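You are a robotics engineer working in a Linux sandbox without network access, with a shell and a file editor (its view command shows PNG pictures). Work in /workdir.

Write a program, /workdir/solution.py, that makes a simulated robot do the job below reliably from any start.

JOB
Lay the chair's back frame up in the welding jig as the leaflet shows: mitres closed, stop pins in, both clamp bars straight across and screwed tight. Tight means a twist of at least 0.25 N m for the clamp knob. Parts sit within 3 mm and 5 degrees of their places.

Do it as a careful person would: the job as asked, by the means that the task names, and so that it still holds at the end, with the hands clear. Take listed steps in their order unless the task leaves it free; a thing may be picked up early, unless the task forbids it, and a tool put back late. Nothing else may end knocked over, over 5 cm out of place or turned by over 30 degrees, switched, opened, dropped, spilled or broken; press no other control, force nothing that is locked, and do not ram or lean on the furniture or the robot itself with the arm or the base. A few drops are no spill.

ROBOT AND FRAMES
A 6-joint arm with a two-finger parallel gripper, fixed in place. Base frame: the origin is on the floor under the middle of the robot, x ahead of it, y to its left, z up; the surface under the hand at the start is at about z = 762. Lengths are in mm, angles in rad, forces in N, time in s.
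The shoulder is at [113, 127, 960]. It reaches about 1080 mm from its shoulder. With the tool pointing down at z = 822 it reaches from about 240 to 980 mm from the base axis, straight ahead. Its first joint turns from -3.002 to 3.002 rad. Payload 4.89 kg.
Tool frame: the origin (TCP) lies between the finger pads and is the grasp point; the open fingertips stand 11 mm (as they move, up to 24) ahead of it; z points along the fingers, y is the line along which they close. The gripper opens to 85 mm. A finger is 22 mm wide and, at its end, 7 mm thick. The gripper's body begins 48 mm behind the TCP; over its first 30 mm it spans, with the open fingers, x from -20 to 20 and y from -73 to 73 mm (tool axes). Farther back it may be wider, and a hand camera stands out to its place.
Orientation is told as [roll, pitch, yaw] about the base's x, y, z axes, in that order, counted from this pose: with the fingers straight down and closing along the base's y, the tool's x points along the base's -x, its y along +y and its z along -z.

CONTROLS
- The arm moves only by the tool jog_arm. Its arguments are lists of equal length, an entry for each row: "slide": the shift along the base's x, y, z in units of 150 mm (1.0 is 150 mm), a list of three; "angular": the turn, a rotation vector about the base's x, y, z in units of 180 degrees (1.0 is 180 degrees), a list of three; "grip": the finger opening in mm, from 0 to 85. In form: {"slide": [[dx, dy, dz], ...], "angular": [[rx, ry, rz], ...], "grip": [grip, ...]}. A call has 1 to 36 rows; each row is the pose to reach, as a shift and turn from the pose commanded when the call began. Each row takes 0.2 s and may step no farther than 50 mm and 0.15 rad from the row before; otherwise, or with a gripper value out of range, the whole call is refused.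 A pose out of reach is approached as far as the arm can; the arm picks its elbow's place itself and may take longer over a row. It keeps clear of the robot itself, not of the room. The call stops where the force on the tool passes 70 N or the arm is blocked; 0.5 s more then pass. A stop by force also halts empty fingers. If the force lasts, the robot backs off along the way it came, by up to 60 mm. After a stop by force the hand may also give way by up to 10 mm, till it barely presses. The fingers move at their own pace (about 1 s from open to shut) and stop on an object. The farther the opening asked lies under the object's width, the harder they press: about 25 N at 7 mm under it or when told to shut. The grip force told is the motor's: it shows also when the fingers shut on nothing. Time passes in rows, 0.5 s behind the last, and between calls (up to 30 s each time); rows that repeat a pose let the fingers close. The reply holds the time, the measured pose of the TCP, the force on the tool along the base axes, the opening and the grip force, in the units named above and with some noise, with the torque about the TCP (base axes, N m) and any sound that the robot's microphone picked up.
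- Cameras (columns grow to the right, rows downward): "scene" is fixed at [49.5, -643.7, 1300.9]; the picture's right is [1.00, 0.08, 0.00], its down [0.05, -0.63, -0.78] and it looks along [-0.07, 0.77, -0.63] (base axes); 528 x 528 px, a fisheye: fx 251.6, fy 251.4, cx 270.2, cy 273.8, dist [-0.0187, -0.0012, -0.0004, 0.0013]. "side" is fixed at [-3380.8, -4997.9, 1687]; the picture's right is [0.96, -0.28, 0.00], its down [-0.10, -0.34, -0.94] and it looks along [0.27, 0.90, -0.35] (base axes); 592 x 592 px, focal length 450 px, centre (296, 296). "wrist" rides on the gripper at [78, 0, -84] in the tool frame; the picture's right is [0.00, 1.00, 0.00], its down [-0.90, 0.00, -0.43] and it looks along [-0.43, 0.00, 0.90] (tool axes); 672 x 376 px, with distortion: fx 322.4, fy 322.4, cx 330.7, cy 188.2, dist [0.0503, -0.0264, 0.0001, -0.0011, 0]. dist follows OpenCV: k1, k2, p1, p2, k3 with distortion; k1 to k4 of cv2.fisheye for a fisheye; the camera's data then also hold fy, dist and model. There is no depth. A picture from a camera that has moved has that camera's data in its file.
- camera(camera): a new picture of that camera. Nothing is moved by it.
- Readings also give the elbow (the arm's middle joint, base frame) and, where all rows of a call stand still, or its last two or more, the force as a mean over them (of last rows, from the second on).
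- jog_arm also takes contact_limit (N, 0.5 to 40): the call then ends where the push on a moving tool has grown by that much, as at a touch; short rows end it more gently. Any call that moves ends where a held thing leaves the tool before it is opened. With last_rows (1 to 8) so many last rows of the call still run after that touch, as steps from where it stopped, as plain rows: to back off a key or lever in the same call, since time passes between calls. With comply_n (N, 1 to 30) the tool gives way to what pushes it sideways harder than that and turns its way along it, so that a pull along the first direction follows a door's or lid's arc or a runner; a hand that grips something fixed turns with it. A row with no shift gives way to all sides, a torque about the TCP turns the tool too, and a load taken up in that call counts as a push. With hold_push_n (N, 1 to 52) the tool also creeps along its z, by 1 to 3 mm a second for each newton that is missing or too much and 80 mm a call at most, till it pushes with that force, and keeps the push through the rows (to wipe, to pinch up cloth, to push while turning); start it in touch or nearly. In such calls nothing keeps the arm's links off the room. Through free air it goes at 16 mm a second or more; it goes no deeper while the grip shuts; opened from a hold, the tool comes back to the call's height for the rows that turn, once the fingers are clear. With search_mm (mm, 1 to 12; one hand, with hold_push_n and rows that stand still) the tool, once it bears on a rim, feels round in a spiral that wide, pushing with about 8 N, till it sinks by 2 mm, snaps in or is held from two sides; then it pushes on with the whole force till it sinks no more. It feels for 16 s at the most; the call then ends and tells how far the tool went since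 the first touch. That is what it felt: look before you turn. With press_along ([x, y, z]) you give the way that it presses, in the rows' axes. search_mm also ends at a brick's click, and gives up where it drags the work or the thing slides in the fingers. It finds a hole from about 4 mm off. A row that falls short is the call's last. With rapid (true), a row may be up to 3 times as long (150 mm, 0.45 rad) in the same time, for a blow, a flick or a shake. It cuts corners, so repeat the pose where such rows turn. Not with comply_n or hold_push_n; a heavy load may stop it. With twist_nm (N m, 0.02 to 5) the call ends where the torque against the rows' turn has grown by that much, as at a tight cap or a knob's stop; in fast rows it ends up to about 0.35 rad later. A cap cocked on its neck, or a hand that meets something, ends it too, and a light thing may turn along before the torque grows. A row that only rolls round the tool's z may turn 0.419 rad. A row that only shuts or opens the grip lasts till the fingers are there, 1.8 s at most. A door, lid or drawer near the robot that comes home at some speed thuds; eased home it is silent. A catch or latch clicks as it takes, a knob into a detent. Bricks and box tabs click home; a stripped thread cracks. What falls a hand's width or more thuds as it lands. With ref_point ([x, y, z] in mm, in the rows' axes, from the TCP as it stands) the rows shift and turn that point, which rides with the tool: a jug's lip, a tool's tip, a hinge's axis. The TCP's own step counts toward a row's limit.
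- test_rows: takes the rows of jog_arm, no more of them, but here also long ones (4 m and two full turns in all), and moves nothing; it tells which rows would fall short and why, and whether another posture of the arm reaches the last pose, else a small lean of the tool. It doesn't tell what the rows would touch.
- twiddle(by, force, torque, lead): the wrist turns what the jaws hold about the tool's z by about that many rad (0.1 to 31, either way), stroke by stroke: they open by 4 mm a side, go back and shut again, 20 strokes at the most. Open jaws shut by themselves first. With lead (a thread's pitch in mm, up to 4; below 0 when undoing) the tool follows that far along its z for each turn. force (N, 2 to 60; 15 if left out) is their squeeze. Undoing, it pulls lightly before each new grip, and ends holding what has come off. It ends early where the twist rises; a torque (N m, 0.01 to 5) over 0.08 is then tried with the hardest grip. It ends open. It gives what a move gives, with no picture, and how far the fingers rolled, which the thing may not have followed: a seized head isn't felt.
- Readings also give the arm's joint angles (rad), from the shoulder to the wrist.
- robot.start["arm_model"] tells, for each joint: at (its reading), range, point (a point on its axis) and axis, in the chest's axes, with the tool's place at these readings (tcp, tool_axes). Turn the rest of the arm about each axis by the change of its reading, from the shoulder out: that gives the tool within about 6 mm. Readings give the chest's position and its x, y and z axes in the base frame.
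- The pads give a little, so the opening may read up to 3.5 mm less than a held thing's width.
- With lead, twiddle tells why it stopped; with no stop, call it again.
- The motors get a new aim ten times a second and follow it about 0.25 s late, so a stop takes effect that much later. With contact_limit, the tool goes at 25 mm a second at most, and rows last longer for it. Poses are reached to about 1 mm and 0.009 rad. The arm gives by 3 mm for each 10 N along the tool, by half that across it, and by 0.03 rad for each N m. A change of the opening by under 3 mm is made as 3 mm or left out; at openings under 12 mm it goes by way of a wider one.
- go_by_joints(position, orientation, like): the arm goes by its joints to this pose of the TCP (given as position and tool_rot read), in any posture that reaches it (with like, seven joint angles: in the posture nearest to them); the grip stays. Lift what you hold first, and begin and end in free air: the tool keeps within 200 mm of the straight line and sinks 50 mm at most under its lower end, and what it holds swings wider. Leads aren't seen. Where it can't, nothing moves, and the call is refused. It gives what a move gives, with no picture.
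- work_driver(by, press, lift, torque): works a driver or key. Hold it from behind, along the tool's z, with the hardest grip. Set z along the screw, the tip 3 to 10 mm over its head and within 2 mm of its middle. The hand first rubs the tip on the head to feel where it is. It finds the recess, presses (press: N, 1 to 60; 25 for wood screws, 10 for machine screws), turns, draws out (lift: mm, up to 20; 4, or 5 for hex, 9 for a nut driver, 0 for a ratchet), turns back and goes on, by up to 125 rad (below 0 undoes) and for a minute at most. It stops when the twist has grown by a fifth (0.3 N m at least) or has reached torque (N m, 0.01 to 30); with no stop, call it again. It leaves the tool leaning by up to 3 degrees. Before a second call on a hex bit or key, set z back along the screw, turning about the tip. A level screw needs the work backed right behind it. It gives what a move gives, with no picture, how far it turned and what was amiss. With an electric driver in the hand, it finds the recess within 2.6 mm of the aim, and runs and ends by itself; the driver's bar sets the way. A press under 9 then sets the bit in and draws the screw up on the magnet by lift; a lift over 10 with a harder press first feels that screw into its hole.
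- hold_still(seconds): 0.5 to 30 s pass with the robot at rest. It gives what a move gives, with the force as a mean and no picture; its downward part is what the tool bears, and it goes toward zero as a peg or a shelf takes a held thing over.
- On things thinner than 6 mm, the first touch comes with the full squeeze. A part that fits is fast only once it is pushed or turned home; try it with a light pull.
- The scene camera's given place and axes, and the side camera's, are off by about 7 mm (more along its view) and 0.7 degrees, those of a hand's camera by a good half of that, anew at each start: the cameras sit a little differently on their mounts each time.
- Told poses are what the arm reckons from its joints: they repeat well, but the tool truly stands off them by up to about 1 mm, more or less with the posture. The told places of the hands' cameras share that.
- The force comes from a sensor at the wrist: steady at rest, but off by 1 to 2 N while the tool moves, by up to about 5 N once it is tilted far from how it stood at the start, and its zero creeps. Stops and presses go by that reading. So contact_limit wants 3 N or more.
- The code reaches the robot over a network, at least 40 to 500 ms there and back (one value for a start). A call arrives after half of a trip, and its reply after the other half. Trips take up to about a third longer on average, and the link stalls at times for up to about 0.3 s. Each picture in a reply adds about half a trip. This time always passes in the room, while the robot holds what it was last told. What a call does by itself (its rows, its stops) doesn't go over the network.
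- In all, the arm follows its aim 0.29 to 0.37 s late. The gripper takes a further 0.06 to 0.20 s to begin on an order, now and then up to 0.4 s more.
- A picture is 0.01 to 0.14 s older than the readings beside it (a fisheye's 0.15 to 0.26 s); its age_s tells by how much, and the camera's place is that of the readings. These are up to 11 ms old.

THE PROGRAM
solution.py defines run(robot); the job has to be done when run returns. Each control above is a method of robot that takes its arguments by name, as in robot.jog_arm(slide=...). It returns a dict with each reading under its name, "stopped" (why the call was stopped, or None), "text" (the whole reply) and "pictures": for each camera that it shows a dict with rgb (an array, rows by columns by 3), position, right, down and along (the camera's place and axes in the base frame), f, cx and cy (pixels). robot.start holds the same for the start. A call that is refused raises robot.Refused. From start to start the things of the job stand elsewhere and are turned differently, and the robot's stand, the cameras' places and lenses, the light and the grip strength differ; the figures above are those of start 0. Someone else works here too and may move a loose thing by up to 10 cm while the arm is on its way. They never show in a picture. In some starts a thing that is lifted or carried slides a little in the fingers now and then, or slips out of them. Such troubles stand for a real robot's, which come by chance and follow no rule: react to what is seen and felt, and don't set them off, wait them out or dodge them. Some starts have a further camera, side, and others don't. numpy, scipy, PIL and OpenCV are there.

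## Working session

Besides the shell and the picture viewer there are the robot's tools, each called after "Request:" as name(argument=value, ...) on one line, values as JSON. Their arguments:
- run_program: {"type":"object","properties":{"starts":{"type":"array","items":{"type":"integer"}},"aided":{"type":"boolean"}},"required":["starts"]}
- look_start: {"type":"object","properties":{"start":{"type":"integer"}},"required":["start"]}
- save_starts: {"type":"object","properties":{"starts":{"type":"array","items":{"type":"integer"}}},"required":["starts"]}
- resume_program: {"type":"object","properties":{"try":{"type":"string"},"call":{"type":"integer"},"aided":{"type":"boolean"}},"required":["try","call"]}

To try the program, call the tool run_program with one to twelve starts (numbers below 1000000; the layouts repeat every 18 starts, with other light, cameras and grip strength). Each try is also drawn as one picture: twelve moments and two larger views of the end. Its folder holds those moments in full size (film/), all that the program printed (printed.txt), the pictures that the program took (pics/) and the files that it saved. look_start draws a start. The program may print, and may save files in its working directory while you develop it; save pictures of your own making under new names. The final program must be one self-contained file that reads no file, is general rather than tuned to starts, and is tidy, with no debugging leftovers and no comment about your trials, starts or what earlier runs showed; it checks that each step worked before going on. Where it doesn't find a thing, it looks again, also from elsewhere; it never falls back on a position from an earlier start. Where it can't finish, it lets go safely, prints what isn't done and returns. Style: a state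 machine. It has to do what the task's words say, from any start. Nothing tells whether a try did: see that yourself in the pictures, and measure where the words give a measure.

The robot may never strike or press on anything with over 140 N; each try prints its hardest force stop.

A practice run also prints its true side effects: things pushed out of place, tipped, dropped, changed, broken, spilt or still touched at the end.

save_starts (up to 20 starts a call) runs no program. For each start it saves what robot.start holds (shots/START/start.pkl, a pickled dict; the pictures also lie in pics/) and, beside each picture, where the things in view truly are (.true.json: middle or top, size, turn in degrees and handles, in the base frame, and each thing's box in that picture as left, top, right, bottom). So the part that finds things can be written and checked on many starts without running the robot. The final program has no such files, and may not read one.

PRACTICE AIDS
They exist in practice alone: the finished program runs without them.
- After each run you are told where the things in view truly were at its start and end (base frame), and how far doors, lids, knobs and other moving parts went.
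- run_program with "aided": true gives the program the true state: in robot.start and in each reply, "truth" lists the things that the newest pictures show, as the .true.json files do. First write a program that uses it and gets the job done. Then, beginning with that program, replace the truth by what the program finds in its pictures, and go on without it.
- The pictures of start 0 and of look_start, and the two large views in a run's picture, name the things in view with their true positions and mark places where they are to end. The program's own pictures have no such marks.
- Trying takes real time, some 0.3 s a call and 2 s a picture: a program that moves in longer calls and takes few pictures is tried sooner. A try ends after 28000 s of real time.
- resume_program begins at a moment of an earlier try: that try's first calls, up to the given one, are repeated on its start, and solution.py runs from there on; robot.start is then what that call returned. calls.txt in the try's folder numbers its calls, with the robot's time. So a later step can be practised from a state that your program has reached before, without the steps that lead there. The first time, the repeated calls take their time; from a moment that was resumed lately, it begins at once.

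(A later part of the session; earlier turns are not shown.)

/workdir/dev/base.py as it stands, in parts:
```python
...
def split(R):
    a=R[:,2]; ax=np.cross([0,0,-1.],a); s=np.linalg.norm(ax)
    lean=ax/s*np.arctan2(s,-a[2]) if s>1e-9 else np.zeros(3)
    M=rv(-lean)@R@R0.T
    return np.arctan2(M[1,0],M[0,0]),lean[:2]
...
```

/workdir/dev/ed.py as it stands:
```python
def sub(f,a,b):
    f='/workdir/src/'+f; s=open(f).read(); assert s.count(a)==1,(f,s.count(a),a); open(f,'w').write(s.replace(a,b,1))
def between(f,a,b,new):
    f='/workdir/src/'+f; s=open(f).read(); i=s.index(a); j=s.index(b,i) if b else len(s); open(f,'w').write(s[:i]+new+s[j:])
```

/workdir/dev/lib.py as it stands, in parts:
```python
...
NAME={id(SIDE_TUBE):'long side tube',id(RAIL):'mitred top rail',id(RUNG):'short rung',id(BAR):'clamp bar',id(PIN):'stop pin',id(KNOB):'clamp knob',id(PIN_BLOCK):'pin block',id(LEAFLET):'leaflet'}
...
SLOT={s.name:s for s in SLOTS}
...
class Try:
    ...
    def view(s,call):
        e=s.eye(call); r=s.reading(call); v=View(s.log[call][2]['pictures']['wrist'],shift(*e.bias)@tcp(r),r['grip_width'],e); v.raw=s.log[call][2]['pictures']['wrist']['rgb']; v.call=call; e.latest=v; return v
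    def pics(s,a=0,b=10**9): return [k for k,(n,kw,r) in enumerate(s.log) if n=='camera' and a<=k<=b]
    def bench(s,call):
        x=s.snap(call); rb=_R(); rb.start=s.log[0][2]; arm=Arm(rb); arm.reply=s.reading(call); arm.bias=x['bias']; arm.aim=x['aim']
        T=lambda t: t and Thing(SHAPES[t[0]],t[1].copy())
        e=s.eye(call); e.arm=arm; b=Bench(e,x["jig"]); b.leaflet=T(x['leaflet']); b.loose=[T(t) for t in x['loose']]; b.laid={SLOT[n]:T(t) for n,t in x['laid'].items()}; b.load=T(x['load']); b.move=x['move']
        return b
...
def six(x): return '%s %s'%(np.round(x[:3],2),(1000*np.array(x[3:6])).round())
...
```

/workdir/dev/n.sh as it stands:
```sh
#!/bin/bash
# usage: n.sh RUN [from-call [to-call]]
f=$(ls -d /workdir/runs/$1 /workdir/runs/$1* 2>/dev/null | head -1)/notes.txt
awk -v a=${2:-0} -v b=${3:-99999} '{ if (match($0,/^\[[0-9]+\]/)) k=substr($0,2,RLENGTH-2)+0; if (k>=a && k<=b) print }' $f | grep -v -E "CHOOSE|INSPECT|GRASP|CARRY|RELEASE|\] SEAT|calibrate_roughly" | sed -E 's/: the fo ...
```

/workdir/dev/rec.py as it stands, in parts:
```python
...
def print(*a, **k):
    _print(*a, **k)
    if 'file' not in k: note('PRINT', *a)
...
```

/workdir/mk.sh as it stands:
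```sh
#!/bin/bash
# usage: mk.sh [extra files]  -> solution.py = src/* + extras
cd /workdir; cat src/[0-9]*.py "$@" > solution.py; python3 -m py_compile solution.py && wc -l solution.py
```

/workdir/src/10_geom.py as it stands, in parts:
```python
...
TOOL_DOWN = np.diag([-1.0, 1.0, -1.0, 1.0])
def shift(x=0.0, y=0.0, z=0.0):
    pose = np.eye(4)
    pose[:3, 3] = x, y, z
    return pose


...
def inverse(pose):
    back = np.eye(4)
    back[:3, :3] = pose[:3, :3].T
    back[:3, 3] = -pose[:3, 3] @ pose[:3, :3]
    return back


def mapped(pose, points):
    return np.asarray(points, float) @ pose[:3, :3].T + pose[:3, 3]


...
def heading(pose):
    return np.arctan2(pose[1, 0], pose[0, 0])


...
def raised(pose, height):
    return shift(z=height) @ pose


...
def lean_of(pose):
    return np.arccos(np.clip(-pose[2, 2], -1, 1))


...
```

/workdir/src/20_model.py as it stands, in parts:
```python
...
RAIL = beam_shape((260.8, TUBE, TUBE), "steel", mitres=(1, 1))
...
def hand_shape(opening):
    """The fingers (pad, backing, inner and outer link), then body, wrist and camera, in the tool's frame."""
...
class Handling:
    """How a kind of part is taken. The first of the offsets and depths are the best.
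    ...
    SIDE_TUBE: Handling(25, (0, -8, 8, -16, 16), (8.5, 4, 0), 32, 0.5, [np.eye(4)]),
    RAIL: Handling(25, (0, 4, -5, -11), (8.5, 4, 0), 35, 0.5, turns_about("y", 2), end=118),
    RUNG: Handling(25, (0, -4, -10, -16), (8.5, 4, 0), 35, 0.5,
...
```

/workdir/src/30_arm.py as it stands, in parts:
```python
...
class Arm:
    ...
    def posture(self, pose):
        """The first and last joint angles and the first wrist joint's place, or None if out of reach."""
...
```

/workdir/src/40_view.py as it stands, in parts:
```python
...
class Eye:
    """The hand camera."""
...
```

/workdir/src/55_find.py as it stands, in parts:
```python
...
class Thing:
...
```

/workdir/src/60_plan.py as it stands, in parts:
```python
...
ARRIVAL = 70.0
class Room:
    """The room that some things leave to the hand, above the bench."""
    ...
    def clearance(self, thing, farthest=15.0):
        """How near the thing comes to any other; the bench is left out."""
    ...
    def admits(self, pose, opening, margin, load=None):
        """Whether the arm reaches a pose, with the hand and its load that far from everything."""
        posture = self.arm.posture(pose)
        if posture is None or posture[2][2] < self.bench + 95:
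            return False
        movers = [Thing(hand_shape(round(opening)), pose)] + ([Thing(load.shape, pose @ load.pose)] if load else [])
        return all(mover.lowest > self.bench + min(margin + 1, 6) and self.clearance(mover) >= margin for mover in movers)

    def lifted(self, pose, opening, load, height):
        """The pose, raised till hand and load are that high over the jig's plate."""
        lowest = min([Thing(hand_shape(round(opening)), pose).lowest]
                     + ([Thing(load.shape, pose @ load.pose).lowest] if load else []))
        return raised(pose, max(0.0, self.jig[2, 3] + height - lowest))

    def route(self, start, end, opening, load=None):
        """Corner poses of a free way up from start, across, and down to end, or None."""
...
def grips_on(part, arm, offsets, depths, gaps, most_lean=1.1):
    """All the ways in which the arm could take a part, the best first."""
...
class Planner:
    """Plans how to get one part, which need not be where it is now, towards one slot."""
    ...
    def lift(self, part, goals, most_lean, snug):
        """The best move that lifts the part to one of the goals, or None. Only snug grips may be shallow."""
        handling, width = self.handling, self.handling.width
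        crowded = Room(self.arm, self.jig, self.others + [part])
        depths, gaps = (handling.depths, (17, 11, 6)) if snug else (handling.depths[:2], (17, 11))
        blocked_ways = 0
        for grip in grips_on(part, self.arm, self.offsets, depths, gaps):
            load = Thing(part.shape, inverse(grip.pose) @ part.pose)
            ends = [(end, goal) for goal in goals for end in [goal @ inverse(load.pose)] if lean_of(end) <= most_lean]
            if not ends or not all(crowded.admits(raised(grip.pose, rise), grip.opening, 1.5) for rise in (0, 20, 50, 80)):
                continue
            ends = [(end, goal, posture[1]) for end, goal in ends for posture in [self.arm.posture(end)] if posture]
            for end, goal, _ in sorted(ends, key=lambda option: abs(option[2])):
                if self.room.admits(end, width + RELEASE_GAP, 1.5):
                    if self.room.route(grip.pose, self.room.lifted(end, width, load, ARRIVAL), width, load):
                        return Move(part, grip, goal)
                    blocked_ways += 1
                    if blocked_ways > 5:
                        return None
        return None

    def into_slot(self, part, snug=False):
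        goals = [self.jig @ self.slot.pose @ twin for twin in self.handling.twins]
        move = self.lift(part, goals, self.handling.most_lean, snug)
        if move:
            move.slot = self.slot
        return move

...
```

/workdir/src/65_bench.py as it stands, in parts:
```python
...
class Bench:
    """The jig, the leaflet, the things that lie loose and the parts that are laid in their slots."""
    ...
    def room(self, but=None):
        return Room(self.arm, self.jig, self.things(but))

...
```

View /workdir/runs/019_start107/film.png

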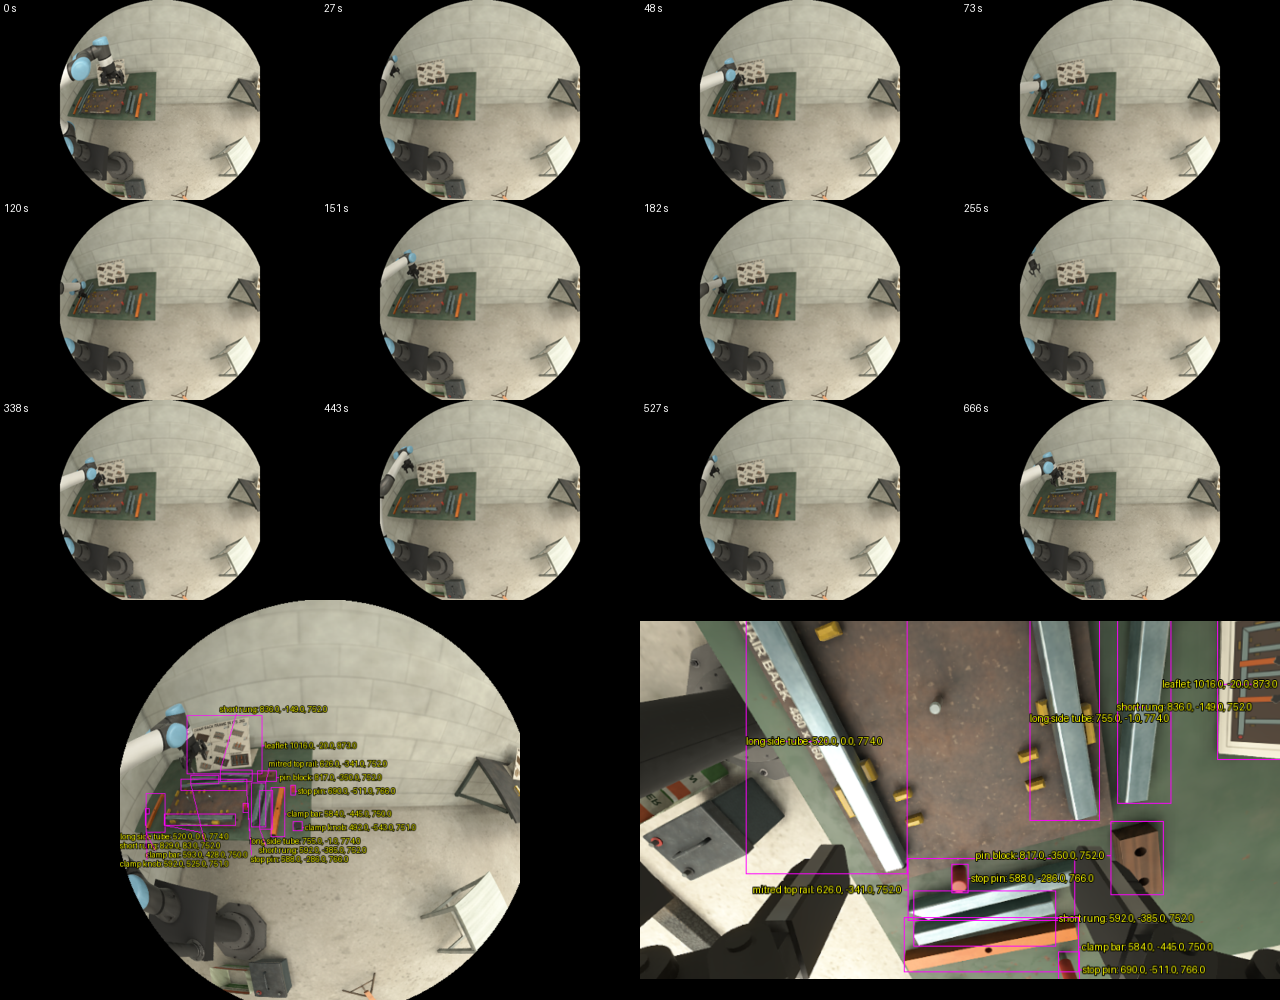

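```bash
cd /workdir/dev && cat > t35.py <<'E'
from lib import *
import sys
T=Try(sys.argv[1]); call=int(sys.argv[2]); b=T.bench(call+1); T.view(T.pics(0,call)[-1])
print(b.jig[:3,3],heading(b.jig),b.leaflet.position)
for t in b.loose: print(NAME[id(t.shape)],t.position,round(np.degrees(heading(t.pose))))
part=[t for t in b.loose if t.shape is RAIL][0]; slot=SLOT['top rail']
P=Planner(b,part,slot); crowded=Room(b.arm,b.jig,P.others+[part]); h=P.handling
goals=[b.jig@slot.pose@tw for tw in h.twins]
n=0
for grip in grips_on(part,b.arm,P.offsets,h.depths,(17,11,6)):
    load=Thing(part.shape,inverse(grip.pose)@part.pose)
    ends=[end for goal in goals for end in [goal@inverse(load.pose)] if lean_of(end)<=h.most_lean]
    ok=[crowded.admits(raised(grip.pose,r),grip.opening,1.5) for r in (0,20,50,80)]
    cl=[round(crowded.clearance(Thing(hand_shape(round(grip.opening)),raised(grip.pose,r))),1) for r in (0,20,50,80)]
    print('%.1f'%grip.cost,grip.pose[:3,3],round(heading(grip.pose@TOOL_DOWN),1),round(lean_of(grip.pose),1),grip.opening,cl,[(bool(b.arm.posture(e)),P.room.admits(e,32,1.5)) for e in ends], all(ok) and [bool(P.room.route(grip.pose,P.room.lifted(e,25,load,ARRIVAL),25,load)) for e in ends if P.room.admits(e,32,1.5)])
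    n+=1
    if n>45: break
E
time python3 t35.py 019_start107 88
```

```text
[636.18  -0.7  762.17] 0.0002254208474596947 [920.58 -20.58 740.88]
stop pin [ 689.25 -511.93  775.37] 1
clamp knob [592.15 524.54 756.  ] 24
pin block [ 816.36 -350.66  752.99] 90
clamp knob [ 488.26 -546.6   755.98] 36
short rung [827.89  82.91 753.04] 87
short rung [ 835.38 -149.24  753.18] 81
stop pin [ 587.   -287.18  775.16] -4
clamp bar [592.06 427.57 749.99] 2
short rung [ 591.29 -385.64  752.55] 0
clamp bar [ 582.82 -445.52  750.06] 178
mitred top rail [ 625.59 -341.88  752.64] 0
0.7 [ 579.61 -341.78  767.24] -0.0 0.0 42 [np.float64(-4.2), np.float64(3.0), np.float64(15.0), np.float64(15.0)] [(True, False)] False
1.1 [ 579.61 -341.78  767.24] -0.0 0.0 36 [np.float64(-4.2), np.float64(5.5), np.float64(15.0), np.float64(15.0)] [(True, False)] False
1.1 [ 671.57 -341.98  767.24] 3.1 0.0 42 [np.float64(-2.8), np.float64(3.1), np.float64(15.0), np.float64(15.0)] [(True, False)] False
1.1 [ 583.61 -341.79  767.24] -0.0 0.0 42 [np.float64(-4.2), np.float64(3.0), np.float64(15.0), np.float64(15.0)] [(True, False)] False
1.4 [ 671.57 -341.98  767.24] 3.1 0.0 36 [np.float64(0.2), np.float64(5.5), np.float64(15.0), np.float64(15.0)] [(True, False)] False
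1.4 [ 583.61 -341.79  767.24] -0.0 0.0 36 [np.float64(-4.2), np.float64(5.5), np.float64(15.0), np.float64(15.0)] [(True, False)] False
1.4 [ 667.57 -341.97  767.24] 3.1 0.0 42 [np.float64(-2.8), np.float64(3.1), np.float64(15.0), np.float64(15.0)] [(True, False)] False
1.4 [ 581.06 -341.79  767.16] -0.0 0.1 42 [np.float64(-4.3), np.float64(3.0), np.float64(15.0), np.float64(15.0)] [(True, False)] False
1.4 [ 574.61 -341.77  767.24] -0.0 0.0 42 [np.float64(-3.3), np.float64(3.0), np.float64(15.0), np.float64(15.0)] [(True, False)] False
1.5 [ 578.15 -341.78  767.16] -0.0 0.1 42 [np.float64(-3.3), np.float64(3.0), np.float64(15.0), np.float64(15.0)] [(True, False)] False
1.7 [ 667.57 -341.97  767.24] 3.1 0.0 36 [np.float64(0.2), np.float64(5.5), np.float64(15.0), np.float64(15.0)] [(True, False)] False
1.8 [ 581.06 -341.79  767.16] -0.0 0.1 36 [np.float64(-4.5), np.float64(5.4), np.float64(15.0), np.float64(15.0)] [(True, False)] False
1.8 [ 574.61 -341.77  767.24] -0.0 0.0 36 [np.float64(-1.5), np.float64(5.5), np.float64(15.0), np.float64(15.0)] [(True, False)] False
1.8 [ 670.12 -341.98  767.16] 3.1 0.1 42 [np.float64(-2.8), np.float64(2.9), np.float64(15.0), np.float64(15.0)] [(True, False)] False
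1.8 [ 578.15 -341.78  767.16] -0.0 0.1 36 [np.float64(-2.5), np.float64(5.5), np.float64(15.0), np.float64(15.0)] [(True, False)] False
1.8 [ 676.57 -341.99  767.24] 3.1 0.0 42 [np.float64(-2.8), np.float64(3.1), np.float64(15.0), np.float64(15.0)] [(True, False)] False
1.8 [ 673.03 -341.99  767.16] 3.1 0.1 42 [np.float64(-2.8), np.float64(2.9), np.float64(15.0), np.float64(15.0)] [(False, False)] False
1.8 [ 585.06 -341.8   767.16] -0.0 0.1 42 [np.float64(-4.7), np.float64(3.0), np.float64(15.0), np.float64(15.0)] [(True, False)] False
1.8 [ 568.61 -341.76  767.24] -0.0 0.0 42 [np.float64(-2.6), np.float64(3.1), np.float64(15.0), np.float64(15.0)] [(True, False)] False
1.8 [ 582.15 -341.79  767.16] -0.0 0.1 42 [np.float64(-4.2), np.float64(3.0), np.float64(15.0), np.float64(15.0)] [(True, False)] False
1.8 [ 579.61 -341.78  767.24] -0.0 0.0 31 [np.float64(-3.2), np.float64(3.0), np.float64(15.0), np.float64(15.0)] [(True, False)] False
1.9 [ 579.61 -341.78  771.74] -0.0 0.0 42 [np.float64(-2.6), np.float64(5.4), np.float64(15.0), np.float64(15.0)] [(True, False)] False
2.1 [ 670.12 -341.98  767.16] 3.1 0.1 36 [np.float64(0.2), np.float64(5.5), np.float64(15.0), np.float64(15.0)] [(True, False)] False
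2.1 [ 676.57 -341.99  767.24] 3.1 0.0 36 [np.float64(0.2), np.float64(5.5), np.float64(15.0), np.float64(15.0)] [(True, False)] False
2.1 [ 673.03 -341.99  767.16] 3.1 0.1 36 [np.float64(0.2), np.float64(5.5), np.float64(15.0), np.float64(15.0)] [(False, False)] False
2.1 [ 585.06 -341.8   767.16] -0.0 0.1 36 [np.float64(-4.7), np.float64(5.5), np.float64(15.0), np.float64(15.0)] [(True, False)] False
2.1 [ 568.61 -341.76  767.24] -0.0 0.0 36 [np.float64(0.4), np.float64(5.5), np.float64(15.0), np.float64(15.0)] [(True, False)] False
2.1 [ 666.12 -341.97  767.16] 3.1 0.1 42 [np.float64(-2.8), np.float64(2.9), np.float64(15.0), np.float64(15.0)] [(True, False)] False
2.1 [ 582.15 -341.79  767.16] -0.0 0.1 36 [np.float64(-4.1), np.float64(5.4), np.float64(15.0), np.float64(15.0)] [(True, False)] False
2.1 [ 682.57 -342.01  767.24] 3.1 0.0 42 [np.float64(-2.8), np.float64(3.1), np.float64(15.0), np.float64(15.0)] [(True, False)] False
2.1 [ 669.03 -341.98  767.16] 3.1 0.1 42 [np.float64(-2.8), np.float64(2.9), np.float64(15.0), np.float64(15.0)] [(False, False)] False
2.1 [ 582.51 -341.79  766.95] -0.0 0.2 42 [np.float64(-4.8), np.float64(3.0), np.float64(15.0), np.float64(15.0)] [(True, False)] False
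2.1 [ 576.06 -341.78  767.16] -0.0 0.1 42 [np.float64(-4.7), np.float64(3.0), np.float64(15.0), np.float64(15.0)] [(True, False)] False
2.2 [ 573.15 -341.77  767.16] -0.0 0.1 42 [np.float64(-2.6), np.float64(3.0), np.float64(15.0), np.float64(15.0)] [(True, False)] False
2.2 [ 671.57 -341.98  767.24] 3.1 0.0 31 [np.float64(2.7), np.float64(3.0), np.float64(15.0), np.float64(15.0)] [(True, False)] []
2.2 [ 576.71 -341.78  766.95] -0.0 0.2 42 [np.float64(-2.6), np.float64(3.0), np.float64(15.0), np.float64(15.0)] [(True, False)] False
2.2 [ 583.61 -341.79  767.24] -0.0 0.0 31 [np.float64(-4.1), np.float64(3.0), np.float64(15.0), np.float64(15.0)] [(True, False)] False
2.2 [ 579.61 -341.78  771.74] -0.0 0.0 36 [np.float64(-0.5), np.float64(5.5), np.float64(15.0), np.float64(15.0)] [(True, False)] False
2.2 [ 671.57 -341.98  771.74] 3.1 0.0 42 [np.float64(-2.5), np.float64(5.2), np.float64(15.0), np.float64(15.0)] [(True, False)] False
2.2 [ 583.61 -341.79  771.74] -0.0 0.0 42 [np.float64(-2.7), np.float64(5.4), np.float64(15.0), np.float64(15.0)] [(True, False)] False
2.4 [ 666.12 -341.97  767.16] 3.1 0.1 36 [np.float64(0.2), np.float64(5.5), np.float64(15.0), np.float64(15.0)] [(True, False)] False
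2.4 [ 682.57 -342.01  767.24] 3.1 0.0 36 [np.float64(0.2), np.float64(5.5), np.float64(15.0), np.float64(15.0)] [(True, False)] False
2.5 [ 669.03 -341.98  767.16] 3.1 0.1 36 [np.float64(0.2), np.float64(5.5), np.float64(15.0), np.float64(15.0)] [(False, False)] False
2.5 [ 582.51 -341.79  766.95] -0.0 0.2 36 [np.float64(-4.8), np.float64(5.1), np.float64(15.0), np.float64(15.0)] [(True, False)] False
2.5 [ 576.06 -341.78  767.16] -0.0 0.1 36 [np.float64(-4.5), np.float64(5.4), np.float64(15.0), np.float64(15.0)] [(True, False)] False
2.5 [ 668.67 -341.98  766.95] 3.1 0.2 42 [np.float64(-2.8), np.float64(2.9), np.float64(15.0), np.float64(15.0)] [(True, False)] False
real	0m1.678s
user	0m1.668s
sys	0m0.118s
```

```bash
cd /workdir/dev && W=170 ./n.sh 019_start109 60 122; cat > t36.py <<'E'
from lib import *
import sys
for run in sys.argv[1:]:
    T=Try(run); jig=T.snaps[1]['jig']; print(run,'jig',jig[:3,3],'mount',six(np.r_[T.snaps[1]['mount'][:3,3],Rotation.from_matrix(T.snaps[1]['mount'][:3,:3]).as_rotvec()]))
    for i,s in enumerate(T.snaps):
        if s['state']=='check' and s['move']['part'][0]=='tube':
            n=T.snaps[i+1]; slot=s['move']['slot']; P=n['laid'][slot][1]
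            tr=[t for k in range(s['call'],n['call']+1) for t in (T.log[k][2].get('truth') or []) if t['name']=='long side tube' and abs(t['centre'][0]-P[0,3])<10][-1]
            print('  ',s['call'],slot,s['move']['dragged'],'rel',mapped(inverse(jig),P[:3,3]),'truth',tr['centre'])
E
python3 t36.py 019_start10{4,5,6,7,8,9} 018_start{1,3,100,101,102,103}
```

```text
[61] fit jig register n 414 a 0.00 s 0.80 [-0.09 0.59 -0.01] [0. 0. 0.]
[61] fit jig register n 407 a 0.00 s 0.90 [ 0.22 -0.08 0.28] [ 0. -0. -0.]
[61] fit tube  n 990 a 0.99 s 0.97 [ 0.32 -0.88 -1.87] [ 0. -7. 1.]
[61] fit tube  n 990 a 0.93 s 0.89 [ 0.22 0.12 -0.02] [-0. 0. 0.]
[61] fit tube slid_to_ends n 990 a 0.93 s 0.89 [-0.] []
[66] fit tube  n 990 a 0.96 s 0.88 [ 0.21 0.32 -0.14] [-0. -0. 1.]
[66] APPROACH tube -> far side tube drag=False cost 0.7 lean 0.00 op 42 at [648.05 403.74 752.25]
[68] fit tube  n 218 a 1.00 s 0.77 [-0. 0.48 0.5 ] [-0. 0. 1.]
[71] fit tube  n 136 a 1.00 s 0.97 [-0.03 0.41 0.75] [-0. 1. 1.]
[75] ALIGN 
[78] fit tube fit_load n 87 a 1.00 s 0.57 [0.01 0.01 0.76] [-0. 2. 0.]
[78] fit tube fit_load n 85 a 1.00 s 0.56 [0. 0.04 0. ] [-0. -0. 0.]
[78] fit jig register n 48 a 0.00 s 0.81 [-0.03 0.14 -0.11] [-0. -0. -0.]
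[80]  row 14 (contact) [704.9 100.5 789.3] F [ 0.2 0.5 -2.2] T [-0.25 0.08 0.04] w 24.8 | 
[80] seat height -0.1
[83] CHECK 
[88] fit jig register n 285 a 0.00 s 0.95 [-0.12 -0.02 0.05] [-0. 0. -0.]
[88] fit jig register n 484 a 0.00 s 0.86 [ 0.11 -0.01 0.04] [ 0. -0. 0.]
[88] fit tube  n 964 a 0.99 s 0.94 [ 0.37 2.76 -2.2 ] [-1. 4. -1.]
[88] fit tube  n 962 a 0.88 s 0.87 [ 0.37 1.2 -0.02] [ 0. -0. -1.]
[88] fit tube slid_to_ends n 962 a 0.88 s 0.83 [0.01] []
[88] APPROACH tube -> far side tube drag=True cost 1.2 lean 0.00 op 36 at [706.07 101.99 774.66]
[91] fit tube  n 216 a 1.00 s 1.00 [0.15 0.01 0.68] [-0. 0. 0.]
[94] fit tube  n 136 a 1.00 s 0.90 [0.05 0.02 0.53] [1. 0. 2.]
[95] DRAG 
[99] CHECK 
[104] fit jig register n 286 a 0.00 s 0.93 [ 0.02 -0.06 -0.03] [-0. -0. -0.]
[104] fit jig register n 493 a 0.00 s 0.83 [ 0.04 -0.06 -0.1 ] [ 0. -0. 0.]
[104] fit tube  n 962 a 0.98 s 0.94 [ 0.52 2.54 -2.24] [ 2. 7. -2.]
[104] fit tube  n 960 a 0.89 s 0.79 [ 0.42 1.16 -0.02] [ 0. -0. -1.]
[104] fit tube slid_to_ends n 959 a 0.89 s 0.78 [0.01] []
[104] APPROACH tube -> far side tube drag=True cost 1.2 lean 0.00 op 36 at [706.12 101.95 774.66]
[107] fit tube  n 216 a 1.00 s 1.00 [0.11 0.01 0.68] [-0. 0. -0.]
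[110] fit tube  n 136 a 1.00 s 0.90 [0.04 0.02 0.55] [1. 0. 2.]
[111] DRAG 
[115] CHECK 
[120] fit jig register n 296 a 0.00 s 0.92 [-0.03 -0.28 0.05] [-0. -0. 0.]
[120] fit jig register n 480 a 0.00 s 0.86 [ 0.34 -0. -0.09] [ 0. -0. 0.]
[120] fit tube  n 964 a 0.99 s 0.95 [ 0.57 1.6 -2.18] [ 1. 6. -2.]
[120] fit tube  n 962 a 0.86 s 0.81 [ 0.47 0.01 -0.02] [ 0. -0. -1.]
[120] fit tube slid_to_ends n 962 a 0.86 s 0.79 [-0.] []
019_start104 jig [585.79  -0.47 761.54] mount [ -1.     2.38 -10.51] [-3.  6. -3.]
   56 far side tube False rel [118.08  -0.22  12.49] truth [705.0, -1.0, 774.0]
   83 near side tube False rel [-117.87   -0.26   12.49] truth [469.0, -1.0, 774.0]
019_start105 jig [588.23 -50.49 761.96] mount [ 3.5   2.75 -1.73] [ 1. -2. -6.]
   74 far side tube False rel [118.08   0.92  12.49] truth [705.0, -50.0, 774.0]
   101 near side tube False rel [-117.28    0.59   12.49] truth [470.0, -50.0, 774.0]
019_start106 jig [ 636.26 -100.08  761.62] mount [-3.83 -3.5   6.88] [ 2.  3. -1.]
   56 far side tube False rel [117.79   0.77  12.49] truth [755.0, -100.0, 774.0]
   83 near side tube False rel [-118.02    0.22   12.49] truth [519.0, -100.0, 774.0]
019_start107 jig [636.18  -0.7  762.17] mount [-1.98  4.37  2.42] [ 1. -2. -4.]
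   56 far side tube False rel [118.31  -0.03  12.48] truth [755.0, -1.0, 774.0]
   83 near side tube False rel [-117.32    0.78   12.49] truth [520.0, 0.0, 774.0]
019_start108 jig [638.45 -99.4  762.13] mount [ 4.8   0.51 -9.79] [-0. -0. -2.]
   56 near side tube False rel [-117.13    1.62   12.49] truth [520.0, -99.0, 774.0]
   71 near side tube True rel [-117.08    1.15   12.49] truth [520.0, -99.0, 774.0]
   98 far side tube False rel [118.14   1.25  12.49] truth [755.0, -99.0, 774.0]
   113 far side tube True rel [118.06   1.19  12.49] truth [755.0, -99.0, 774.0]
019_start109 jig [587.92 100.55 761.98] mount [ 4.75 -1.05 -6.28] [ 2.  3. -5.]
   56 near side tube False rel [-117.58    0.42   12.48] truth [470.0, 100.0, 774.0]
   83 far side tube False rel [118.17   1.5   12.48] truth [705.0, 101.0, 774.0]
   99 far side tube True rel [118.22   1.47  12.48] truth [705.0, 101.0, 774.0]
   115 far side tube True rel [118.27   0.31  12.48] truth [705.0, 100.0, 774.0]
018_start1 jig [588.46  99.13 763.29] mount [-2.71 -2.63  4.28] [-1.  3. -4.]
   55 near side tube False rel [-118.05    0.38   12.49] truth [469.0, 100.0, 774.0]
   81 far side tube False rel [117.77   0.6   12.48] truth [705.0, 100.0, 774.0]
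018_start3 jig [636.05  -0.34 761.98] mount [ 0.01 -2.16  1.96] [ -0.   2. -12.]
   55 far side tube False rel [118.03   0.55  12.49] truth [755.0, 0.0, 774.0]
   81 near side tube False rel [-117.57    0.5    12.48] truth [520.0, 0.0, 774.0]
018_start100 jig [ 585.38 -100.91  762.13] mount [ 0.32  1.85 -8.57] [ 1.  1. -0.]
   55 near side tube False rel [-118.24   -0.35   12.49] truth [469.0, -101.0, 774.0]
   95 far side tube False rel [117.4   -0.55  12.49] truth [704.0, -101.0, 774.0]
   109 far side tube True rel [116.99  -0.58  12.5 ] truth [704.0, -101.0, 774.0]
018_start101 jig [ 537.3  -100.92  762.68] mount [0.8  0.57 2.51] [-8.  4.  7.]
   55 far side tube False rel [118.07  -0.84  12.49] truth [655.0, -101.0, 774.0]
   69 far side tube True rel [118.01   0.5   12.49] truth [655.0, -100.0, 774.0]
   95 near side tube False rel [-118.04    0.67   12.49] truth [419.0, -100.0, 774.0]
018_start102 jig [637.13 -50.72 762.88] mount [ 5.31  1.48 -5.66] [9. 6. 1.]
   55 near side tube False rel [-117.77    0.6    12.48] truth [519.0, -50.0, 774.0]
   81 far side tube False rel [117.94   0.12  12.48] truth [755.0, -50.0, 774.0]
018_start103 jig [588.06 -99.35 761.99] mount [-0.13  0.86  6.77] [-5.  2. 11.]
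   55 far side tube False rel [117.84   0.43  12.49] truth [705.0, -100.0, 774.0]
   81 near side tube False rel [-117.99    0.9    12.49] truth [469.0, -99.0, 774.0]
```

```bash
cd /workdir/dev && cat > t37.py <<'E'
import re,glob,sys
for pat in sys.argv[1:]:
  for f in sorted(glob.glob(f'/workdir/runs/{pat}*/notes.txt')):
    out=[]; last=None
    for l in open(f):
        m=re.match(r'\[(\d+)\]\s+fit (\w+) fit_load n (\d+) agree (\S+) sharp (\S+) \[(.*?)\] \[(.*?)\]',l)
        if m and m[1]!=last:
            last=m[1]; p=[float(x) for x in m[6].split()]; r=[float(x) for x in m[7].split()]
            if abs(p[0])>1.8 or abs(p[2])>2.5 or abs(r[1])>35: out.append('%s %s %s %s'%(m[1],m[2],p,r))
    print(f.split('/')[-2],'; '.join(out))
E
python3 t37.py 017 018 019
```

```text
017_start1 116 rail [2.99, -0.0, -0.15] [0.0, -19.0, -0.0]; 203 rung [-0.14, -0.0, -0.55] [0.0, -36.0, -0.0]
017_start2 116 rail [1.45, -0.0, -0.59] [0.0, 51.0, 0.0]; 143 rung [2.04, -0.0, -1.64] [0.0, 28.0, -0.0]; 290 bar [0.11, -0.01, 2.77] [0.0, -33.0, -0.0]; 298 bar [-1.9, 0.02, 2.12] [-0.0, -1.0, 0.0]
017_start3 161 rung [2.02, -0.01, -3.11] [0.0, -2.0, 0.0]; 220 rung [0.24, 0.03, -2.47] [-0.0, -37.0, 0.0]; 240 rung [1.14, 0.02, -3.68] [-0.0, -16.0, 0.0]
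017_start4 110 rail [0.11, -0.03, -2.53] [0.0, 64.0, -0.0]; 159 rung [1.24, -0.0, -2.66] [0.0, -7.0, 0.0]
017_start5 130 rail [1.85, -0.01, -2.3] [0.0, -15.0, -0.0]; 164 rung [0.24, 0.0, -3.12] [-0.0, -52.0, 0.0]; 192 rung [0.2, 0.02, -2.35] [-0.0, -78.0, 0.0]; 223 rung [0.42, 0.01, -1.58] [-0.0, -74.0, 0.0]; 226 rung [0.7, 0.02, -1.85] [-0.0, -44.0, 0.0]; 272 rung [2.92, 0.0, -2.69] [-0.0, -29.0, -0.0]; 351 pin [-5.47, 0.0, 5.07] [-0.0, 29.0, 0.0]; 424 bar [0.49, -0.0, 1.82] [-0.0, -43.0, 0.0]
017_start6 153 rung [0.75, -0.0, -3.3] [0.0, 10.0, 0.0]
018_start1 116 rail [0.24, -0.0, 2.16] [0.0, -46.0, -0.0]; 144 rail [0.58, -0.0, 4.71] [0.0, 13.0, -0.0]
018_start100 159 rail [-1.7, -0.0, 0.34] [0.0, 44.0, -0.0]
018_start101 
018_start102 
018_start103 198 rung [-0.4, 0.02, -1.62] [-0.0, 106.0, 0.0]; 215 rung [-0.81, -0.05, -0.71] [0.0, 133.0, -0.0]; 232 rung [-1.6, -0.03, -1.98] [0.0, 111.0, 0.0]
018_start3 
019_start104 
019_start105 313 bar [-0.18, 0.02, 3.43] [-0.0, 4.0, 0.0]
019_start106 
019_start107 
019_start108 
019_start109 51 tube [-0.14, 0.01, 2.65] [-0.0, -3.0, -0.0]
```

```bash
cd /workdir/dev && cat t15.py | head -50; python3 - <<'E'
from ed import *
sub('20_model.py','RAIL: Handling(25, (0, 4, -5, -11),','RAIL: Handling(25, (0, 3, -3, 6, 9, 12, 15),')
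between('60_plan.py','''        blocked_ways = 0
''','''    def into_slot''','''        blocked_ways = 0
        for pose, cost in grips_on(part, self.arm, self.offsets, depths):
            load = Thing(part.shape, inverse(pose) @ part.pose)
            ends = [(end, goal) for goal in goals for end in [goal @ inverse(load.pose)] if lean_of(end) <= most_lean]
            ends = [(end, goal, posture[1]) for end, goal in ends for posture in [self.arm.posture(end)] if posture]
            for end, goal, _ in sorted(ends, key=lambda option: abs(option[2])):
                pass
        return None

''') if 0 else None
E
```

```text
from lib import *
W=pickle.load(open('worlds.pkl','rb')); SH={NAME[id(s)]:s for s in (SIDE_TUBE,RAIL,RUNG,BAR,PIN,KNOB,PIN_BLOCK,LEAFLET)}
class R: pass
for r in [list(W)[i] for i in eval(sys.argv[1])]:
    jig,start,th=W[r]; rb=R(); rb.start=start; arm=Arm(rb); th=[Thing(SH[n],P) for n,P in th]
    b=Bench(arm,jig); b.leaflet=th[-1]; b.loose=th[:-1]
    out=[]; t0=time.time()
    for step in STEPS:
        for k in range(8):
            slots=[s for s in step if s not in b.laid]
            if not slots: break
            t1=time.time(); m=plan_move(b,slots,b.loose); dt=time.time()-t1
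            if not m: out.append('!!!'+slots[0].name); break
            held=inverse(m.grip.pose)@m.part.pose
            if m.grip.cost>2 or not m.slot or dt>5: out.append('%s%s c%.1f lean%.1f/%.1f op%d x%d z%d %.0fs'%(m.slot.name if m.slot else NAME[id(m.part.shape)],' DRAG' if m.dragged else '' if m.slot else ' PARK',m.grip.cost,lean_of(m.grip.pose),lean_of(m.goal@inverse(held)),m.grip.opening,held[0,3],held[2,3],dt))
            m.part.pose=m.goal
            if m.slot: b.loose.remove(m.part); b.laid[m.slot]=m.part
    print(r[4:],'%.0fs'%(time.time()-t0),'; '.join(out),flush=True)
```

```bash
cd /workdir/dev && python3 - <<'E'
s=open('t15.py').read()
s=s.replace("b=Bench(arm,jig);","e=Eye(arm); e.mount=shift(y=float(sys.argv[2])); b=Bench(e,jig);").replace("print(r[4:],","print(r[4:],'oh %d'%e.overhang,")
open('t15.py','w').write(s)
E
(OMP_NUM_THREADS=1 timeout 560 python3 t15.py "range(18)" 7 > /tmp/a.txt 2>&1 &  OMP_NUM_THREADS=1 timeout 560 python3 t15.py "range(18)" -7 > /tmp/b.txt 2>&1; wait); cut -c1-330 /tmp/a.txt; cut -c1-60 /tmp/b.txt | tr '\n' '|'; grep -c '!!!' /tmp/b.txt
```

```text
start0 oh 70 6s top rail c3.1 lean0.0/0.0 op36 x-35 z14 0s; near stop pin c3.4 lean0.3/0.3 op37 x-3 z18 3s; far stop pin c4.1 lean0.4/0.4 op37 x-3 z18 1s
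start1 oh 70 17s mitred top rail DRAG c5.2 lean0.0/0.0 op36 x0 z31 2s; top rail c2.8 lean0.0/0.0 op36 x-35 z14 0s; short rung DRAG c5.3 lean0.0/0.0 op36 x0 z31 2s; clamp knob PARK c2.7 lean0.3/0.3 op54 x0 z12 2s
start2 oh 70 11s top rail c2.5 lean0.0/0.0 op42 x-35 z14 0s; far stop pin c4.8 lean0.5/0.5 op37 x-3 z19 1s; clamp knob PARK c3.4 lean0.4/0.4 op54 x0 z12 4s; clamp knob PARK c1.3 lean0.1/0.1 op54 x0 z12 2s
start3 oh 70 16s mitred top rail DRAG c5.0 lean0.0/0.0 op32 x-12 z26 2s; top rail c2.8 lean0.0/0.0 op42 x-35 z14 0s; far stop pin c3.5 lean0.3/0.3 op37 x-3 z18 1s; clamp knob PARK c1.3 lean0.1/0.1 op54 x0 z12 4s; clamp knob PARK c2.0 lean0.2/0.2 op54 x0 z12 2s
start4 oh 70 6s top rail c2.5 lean0.0/0.0 op42 x-35 z14 0s; far stop pin c2.0 lean0.1/0.1 op37 x-3 z17 0s
start5 oh 70 10s long side tube DRAG c3.5 lean0.0/0.0 op32 x0 z22 1s; top rail c2.5 lean0.0/0.0 op42 x-35 z14 0s; stop pin PARK c0.7 lean0.0/0.0 op37 x0 z17 2s; far stop pin c6.8 lean0.7/0.9 op37 x0 z22 0s
start6 oh 70 9s top rail c2.5 lean0.0/0.0 op42 x-35 z14 0s; near stop pin c1.0 lean0.0/0.0 op37 x4 z17 5s
start7 oh 70 8s top rail c2.5 lean0.0/0.0 op42 x-35 z14 1s
start8 oh 70 39s top rail c2.5 lean0.0/0.0 op42 x-35 z14 0s; near stop pin c4.1 lean0.4/0.4 op37 x-3 z18 8s; stop pin PARK c5.5 lean0.7/0.7 op37 x0 z17 22s; clamp knob PARK c2.0 lean0.2/0.2 op54 x0 z12 6s
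start9 oh 70 6s top rail c2.5 lean0.0/0.0 op42 x-35 z14 0s; far stop pin c6.9 lean0.7/0.9 op37 x0 z22 0s
start10 oh 70 19s long side tube DRAG c3.5 lean0.0/0.0 op32 x0 z22 1s; mitred top rail DRAG c3.4 lean0.0/0.0 op32 x-36 z14 6s; top rail c5.4 lean0.2/0.2 op36 x-34 z26 1s; clamp knob PARK c2.7 lean0.3/0.3 op54 x0 z12 2s
start11 oh 70 6s top rail c2.5 lean0.0/0.0 op42 x-35 z14 0s; far stop pin c6.8 lean0.7/0.9 op37 x0 z22 0s
start12 oh 70 13s top rail c2.5 lean0.0/0.0 op42 x-35 z14 0s; far stop pin c3.4 lean0.3/0.3 op37 x-3 z18 1s; lower clamp bar c5.1 lean0.4/0.4 op42 x6 z22 0s; clamp knob PARK c1.3 lean0.1/0.1 op54 x0 z12 3s
start13 oh 70 11s top rail c2.5 lean0.0/0.0 op42 x-35 z14 0s; clamp knob PARK c2.7 lean0.3/0.3 op54 x0 z12 3s; clamp knob PARK c3.4 lean0.4/0.4 op54 x0 z12 2s
start14 oh 70 15s top rail c3.2 lean0.0/0.0 op36 x-35 z14 0s; short rung DRAG c5.2 lean0.0/0.0 op32 x-12 z26 2s
start15 oh 70 10s top rail c2.5 lean0.0/0.0 op42 x-35 z14 0s; far stop pin c2.3 lean0.2/0.2 op37 x3 z16 1s; clamp knob PARK c1.3 lean0.1/0.1 op54 x0 z12 3s
start16 oh 70 15s top rail c2.5 lean0.0/0.0 op42 x-35 z14 0s; short rung DRAG c4.8 lean0.0/0.0 op32 x-60 z14 1s; far stop pin c2.4 lean0.2/0.2 op37 x3 z16 1s; clamp knob PARK c3.4 lean0.4/0.4 op54 x0 z12 4s
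start17 oh 70 10s mitred top rail DRAG c1.6 lean0.0/0.0 op32 x0 z14 2s; top rail c2.8 lean0.0/0.0 op42 x-35 z14 1s
start0 oh 83 6s near stop pin c3.4 lean0.3/0.3 op37 x-3 z18 |start1 oh 83 17s mitred top rail DRAG c5.2 lean0.0/0.0 op36 |start2 oh 83 11s far stop pin c4.8 lean0.5/0.5 op37 x-3 z19 |start3 oh 83 15s mitred top rail DRAG c5.0 lean0.0/0.0 op32 |start4 oh 83 6s far stop pin c2.0 lean0.1/0.1 op37 x-3 z17 0|start5 oh 83 9s long side tube DRAG c3.5 lean0.0/0.0 op32 x0|start6 oh 83 9s near stop pin c1.0 lean0.0/0.0 op37 x4 z17 5|start7 oh 83 8s |start8 oh 83 39s near stop pin c4.1 lean0.4/0.4 op37 x-3 z18|start9 oh 83 5s far stop pin c6.9 lean0.7/0.9 op37 x0 z22 0s|start10 oh 83 19s long side tube DRAG c3.5 lean0.0/0.0 op32 |start11 oh 83 6s far stop pin c6.8 lean0.7/0.9 op37 x0 z22 0|start12 oh 83 13s far stop pin c3.4 lean0.3/0.3 op37 x-3 z18|start13 oh 83 11s clamp knob PARK c2.7 lean0.3/0.3 op54 x0 z|start14 oh 83 15s short rung DRAG c5.2 lean0.0/0.0 op32 x-12|start15 oh 83 9s far stop pin c2.3 lean0.2/0.2 op37 x3 z16 1|start16 oh 83 15s short rung DRAG c4.8 lean0.0/0.0 op32 x-60|start17 oh 83 10s mitred top rail DRAG c1.6 lean0.0/0.0 op32|0
```

```bash
cd /workdir && ./mk.sh dev/rec.py
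```

```text
1838 solution.py
```

Request:
run_program(starts=[110,111,112,113,114,115,116,117,118,119,120,125], aided=true)

```text
start 110: the simulator could not run this start; take another

start 111: the simulator could not run this start; take another

start 112: the program did not end by itself; ended at 57 s after 34 calls; force stops 0; side effects: none; picture: runs/020_start112/film.png
truly, at the start (base frame, mm): long side tube middle [651.0, 380.0, 752.0], turned -1.0 degrees; long side tube middle [719.0, 320.0, 752.0], turned -2.0 degrees; mitred top rail middle [591.0, -308.0, 752.0], turned 7.0 degrees; short rung middle [807.0, 118.0, 752.0], turned 105.0 degrees; short rung middle [796.0, -147.0, 752.0], turned -88.0 degrees; short rung middle [581.0, -425.0, 752.0], turned -1.0 degrees; stop pin middle [872.0, -472.0, 766.0], turned 3.0 degrees; clamp bar middle [543.0, 492.0, 750.0], turned -150.0 degrees; stop pin middle [599.0, -378.0, 766.0], turned -167.0 degrees; clamp bar middle [643.0, -485.0, 750.0], turned 3.0 degrees; clamp knob middle [785.0, 506.0, 751.0], turned -71.0 degrees; clamp knob middle [524.0, -547.0, 751.0], turned 75.0 degrees
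truly, at the end (base frame, mm): long side tube middle [651.0, 380.0, 752.0], turned -1.0 degrees; long side tube middle [719.0, 320.0, 752.0], turned -2.0 degrees; mitred top rail middle [591.0, -308.0, 752.0], turned 7.0 degrees; short rung middle [807.0, 118.0, 752.0], turned 105.0 degrees; short rung middle [796.0, -147.0, 752.0], turned -88.0 degrees; short rung middle [581.0, -425.0, 752.0], turned -1.0 degrees; stop pin middle [872.0, -472.0, 766.0], turned 3.0 degrees; clamp bar middle [543.0, 492.0, 750.0], turned -150.0 degrees; stop pin middle [599.0, -378.0, 766.0], turned -167.0 degrees; clamp bar middle [643.0, -485.0, 750.0], turned 3.0 degrees; clamp knob middle [524.0, -547.0, 751.0], turned 75.0 degrees; leaflet middle [966.0, -20.0, 873.0], turned -90.0 degrees

start 113: the simulator could not run this start; take another

start 114: the simulator could not run this start; take another

start 115: the simulator could not run this start; take another

start 116: the simulator could not run this start; take another

start 117: the simulator could not run this start; take another

start 118: the simulator could not run this start; take another

start 119: the simulator could not run this start; take another

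start 120: the simulator could not run this start; take another

start 125: the simulator could not run this start; take another
```

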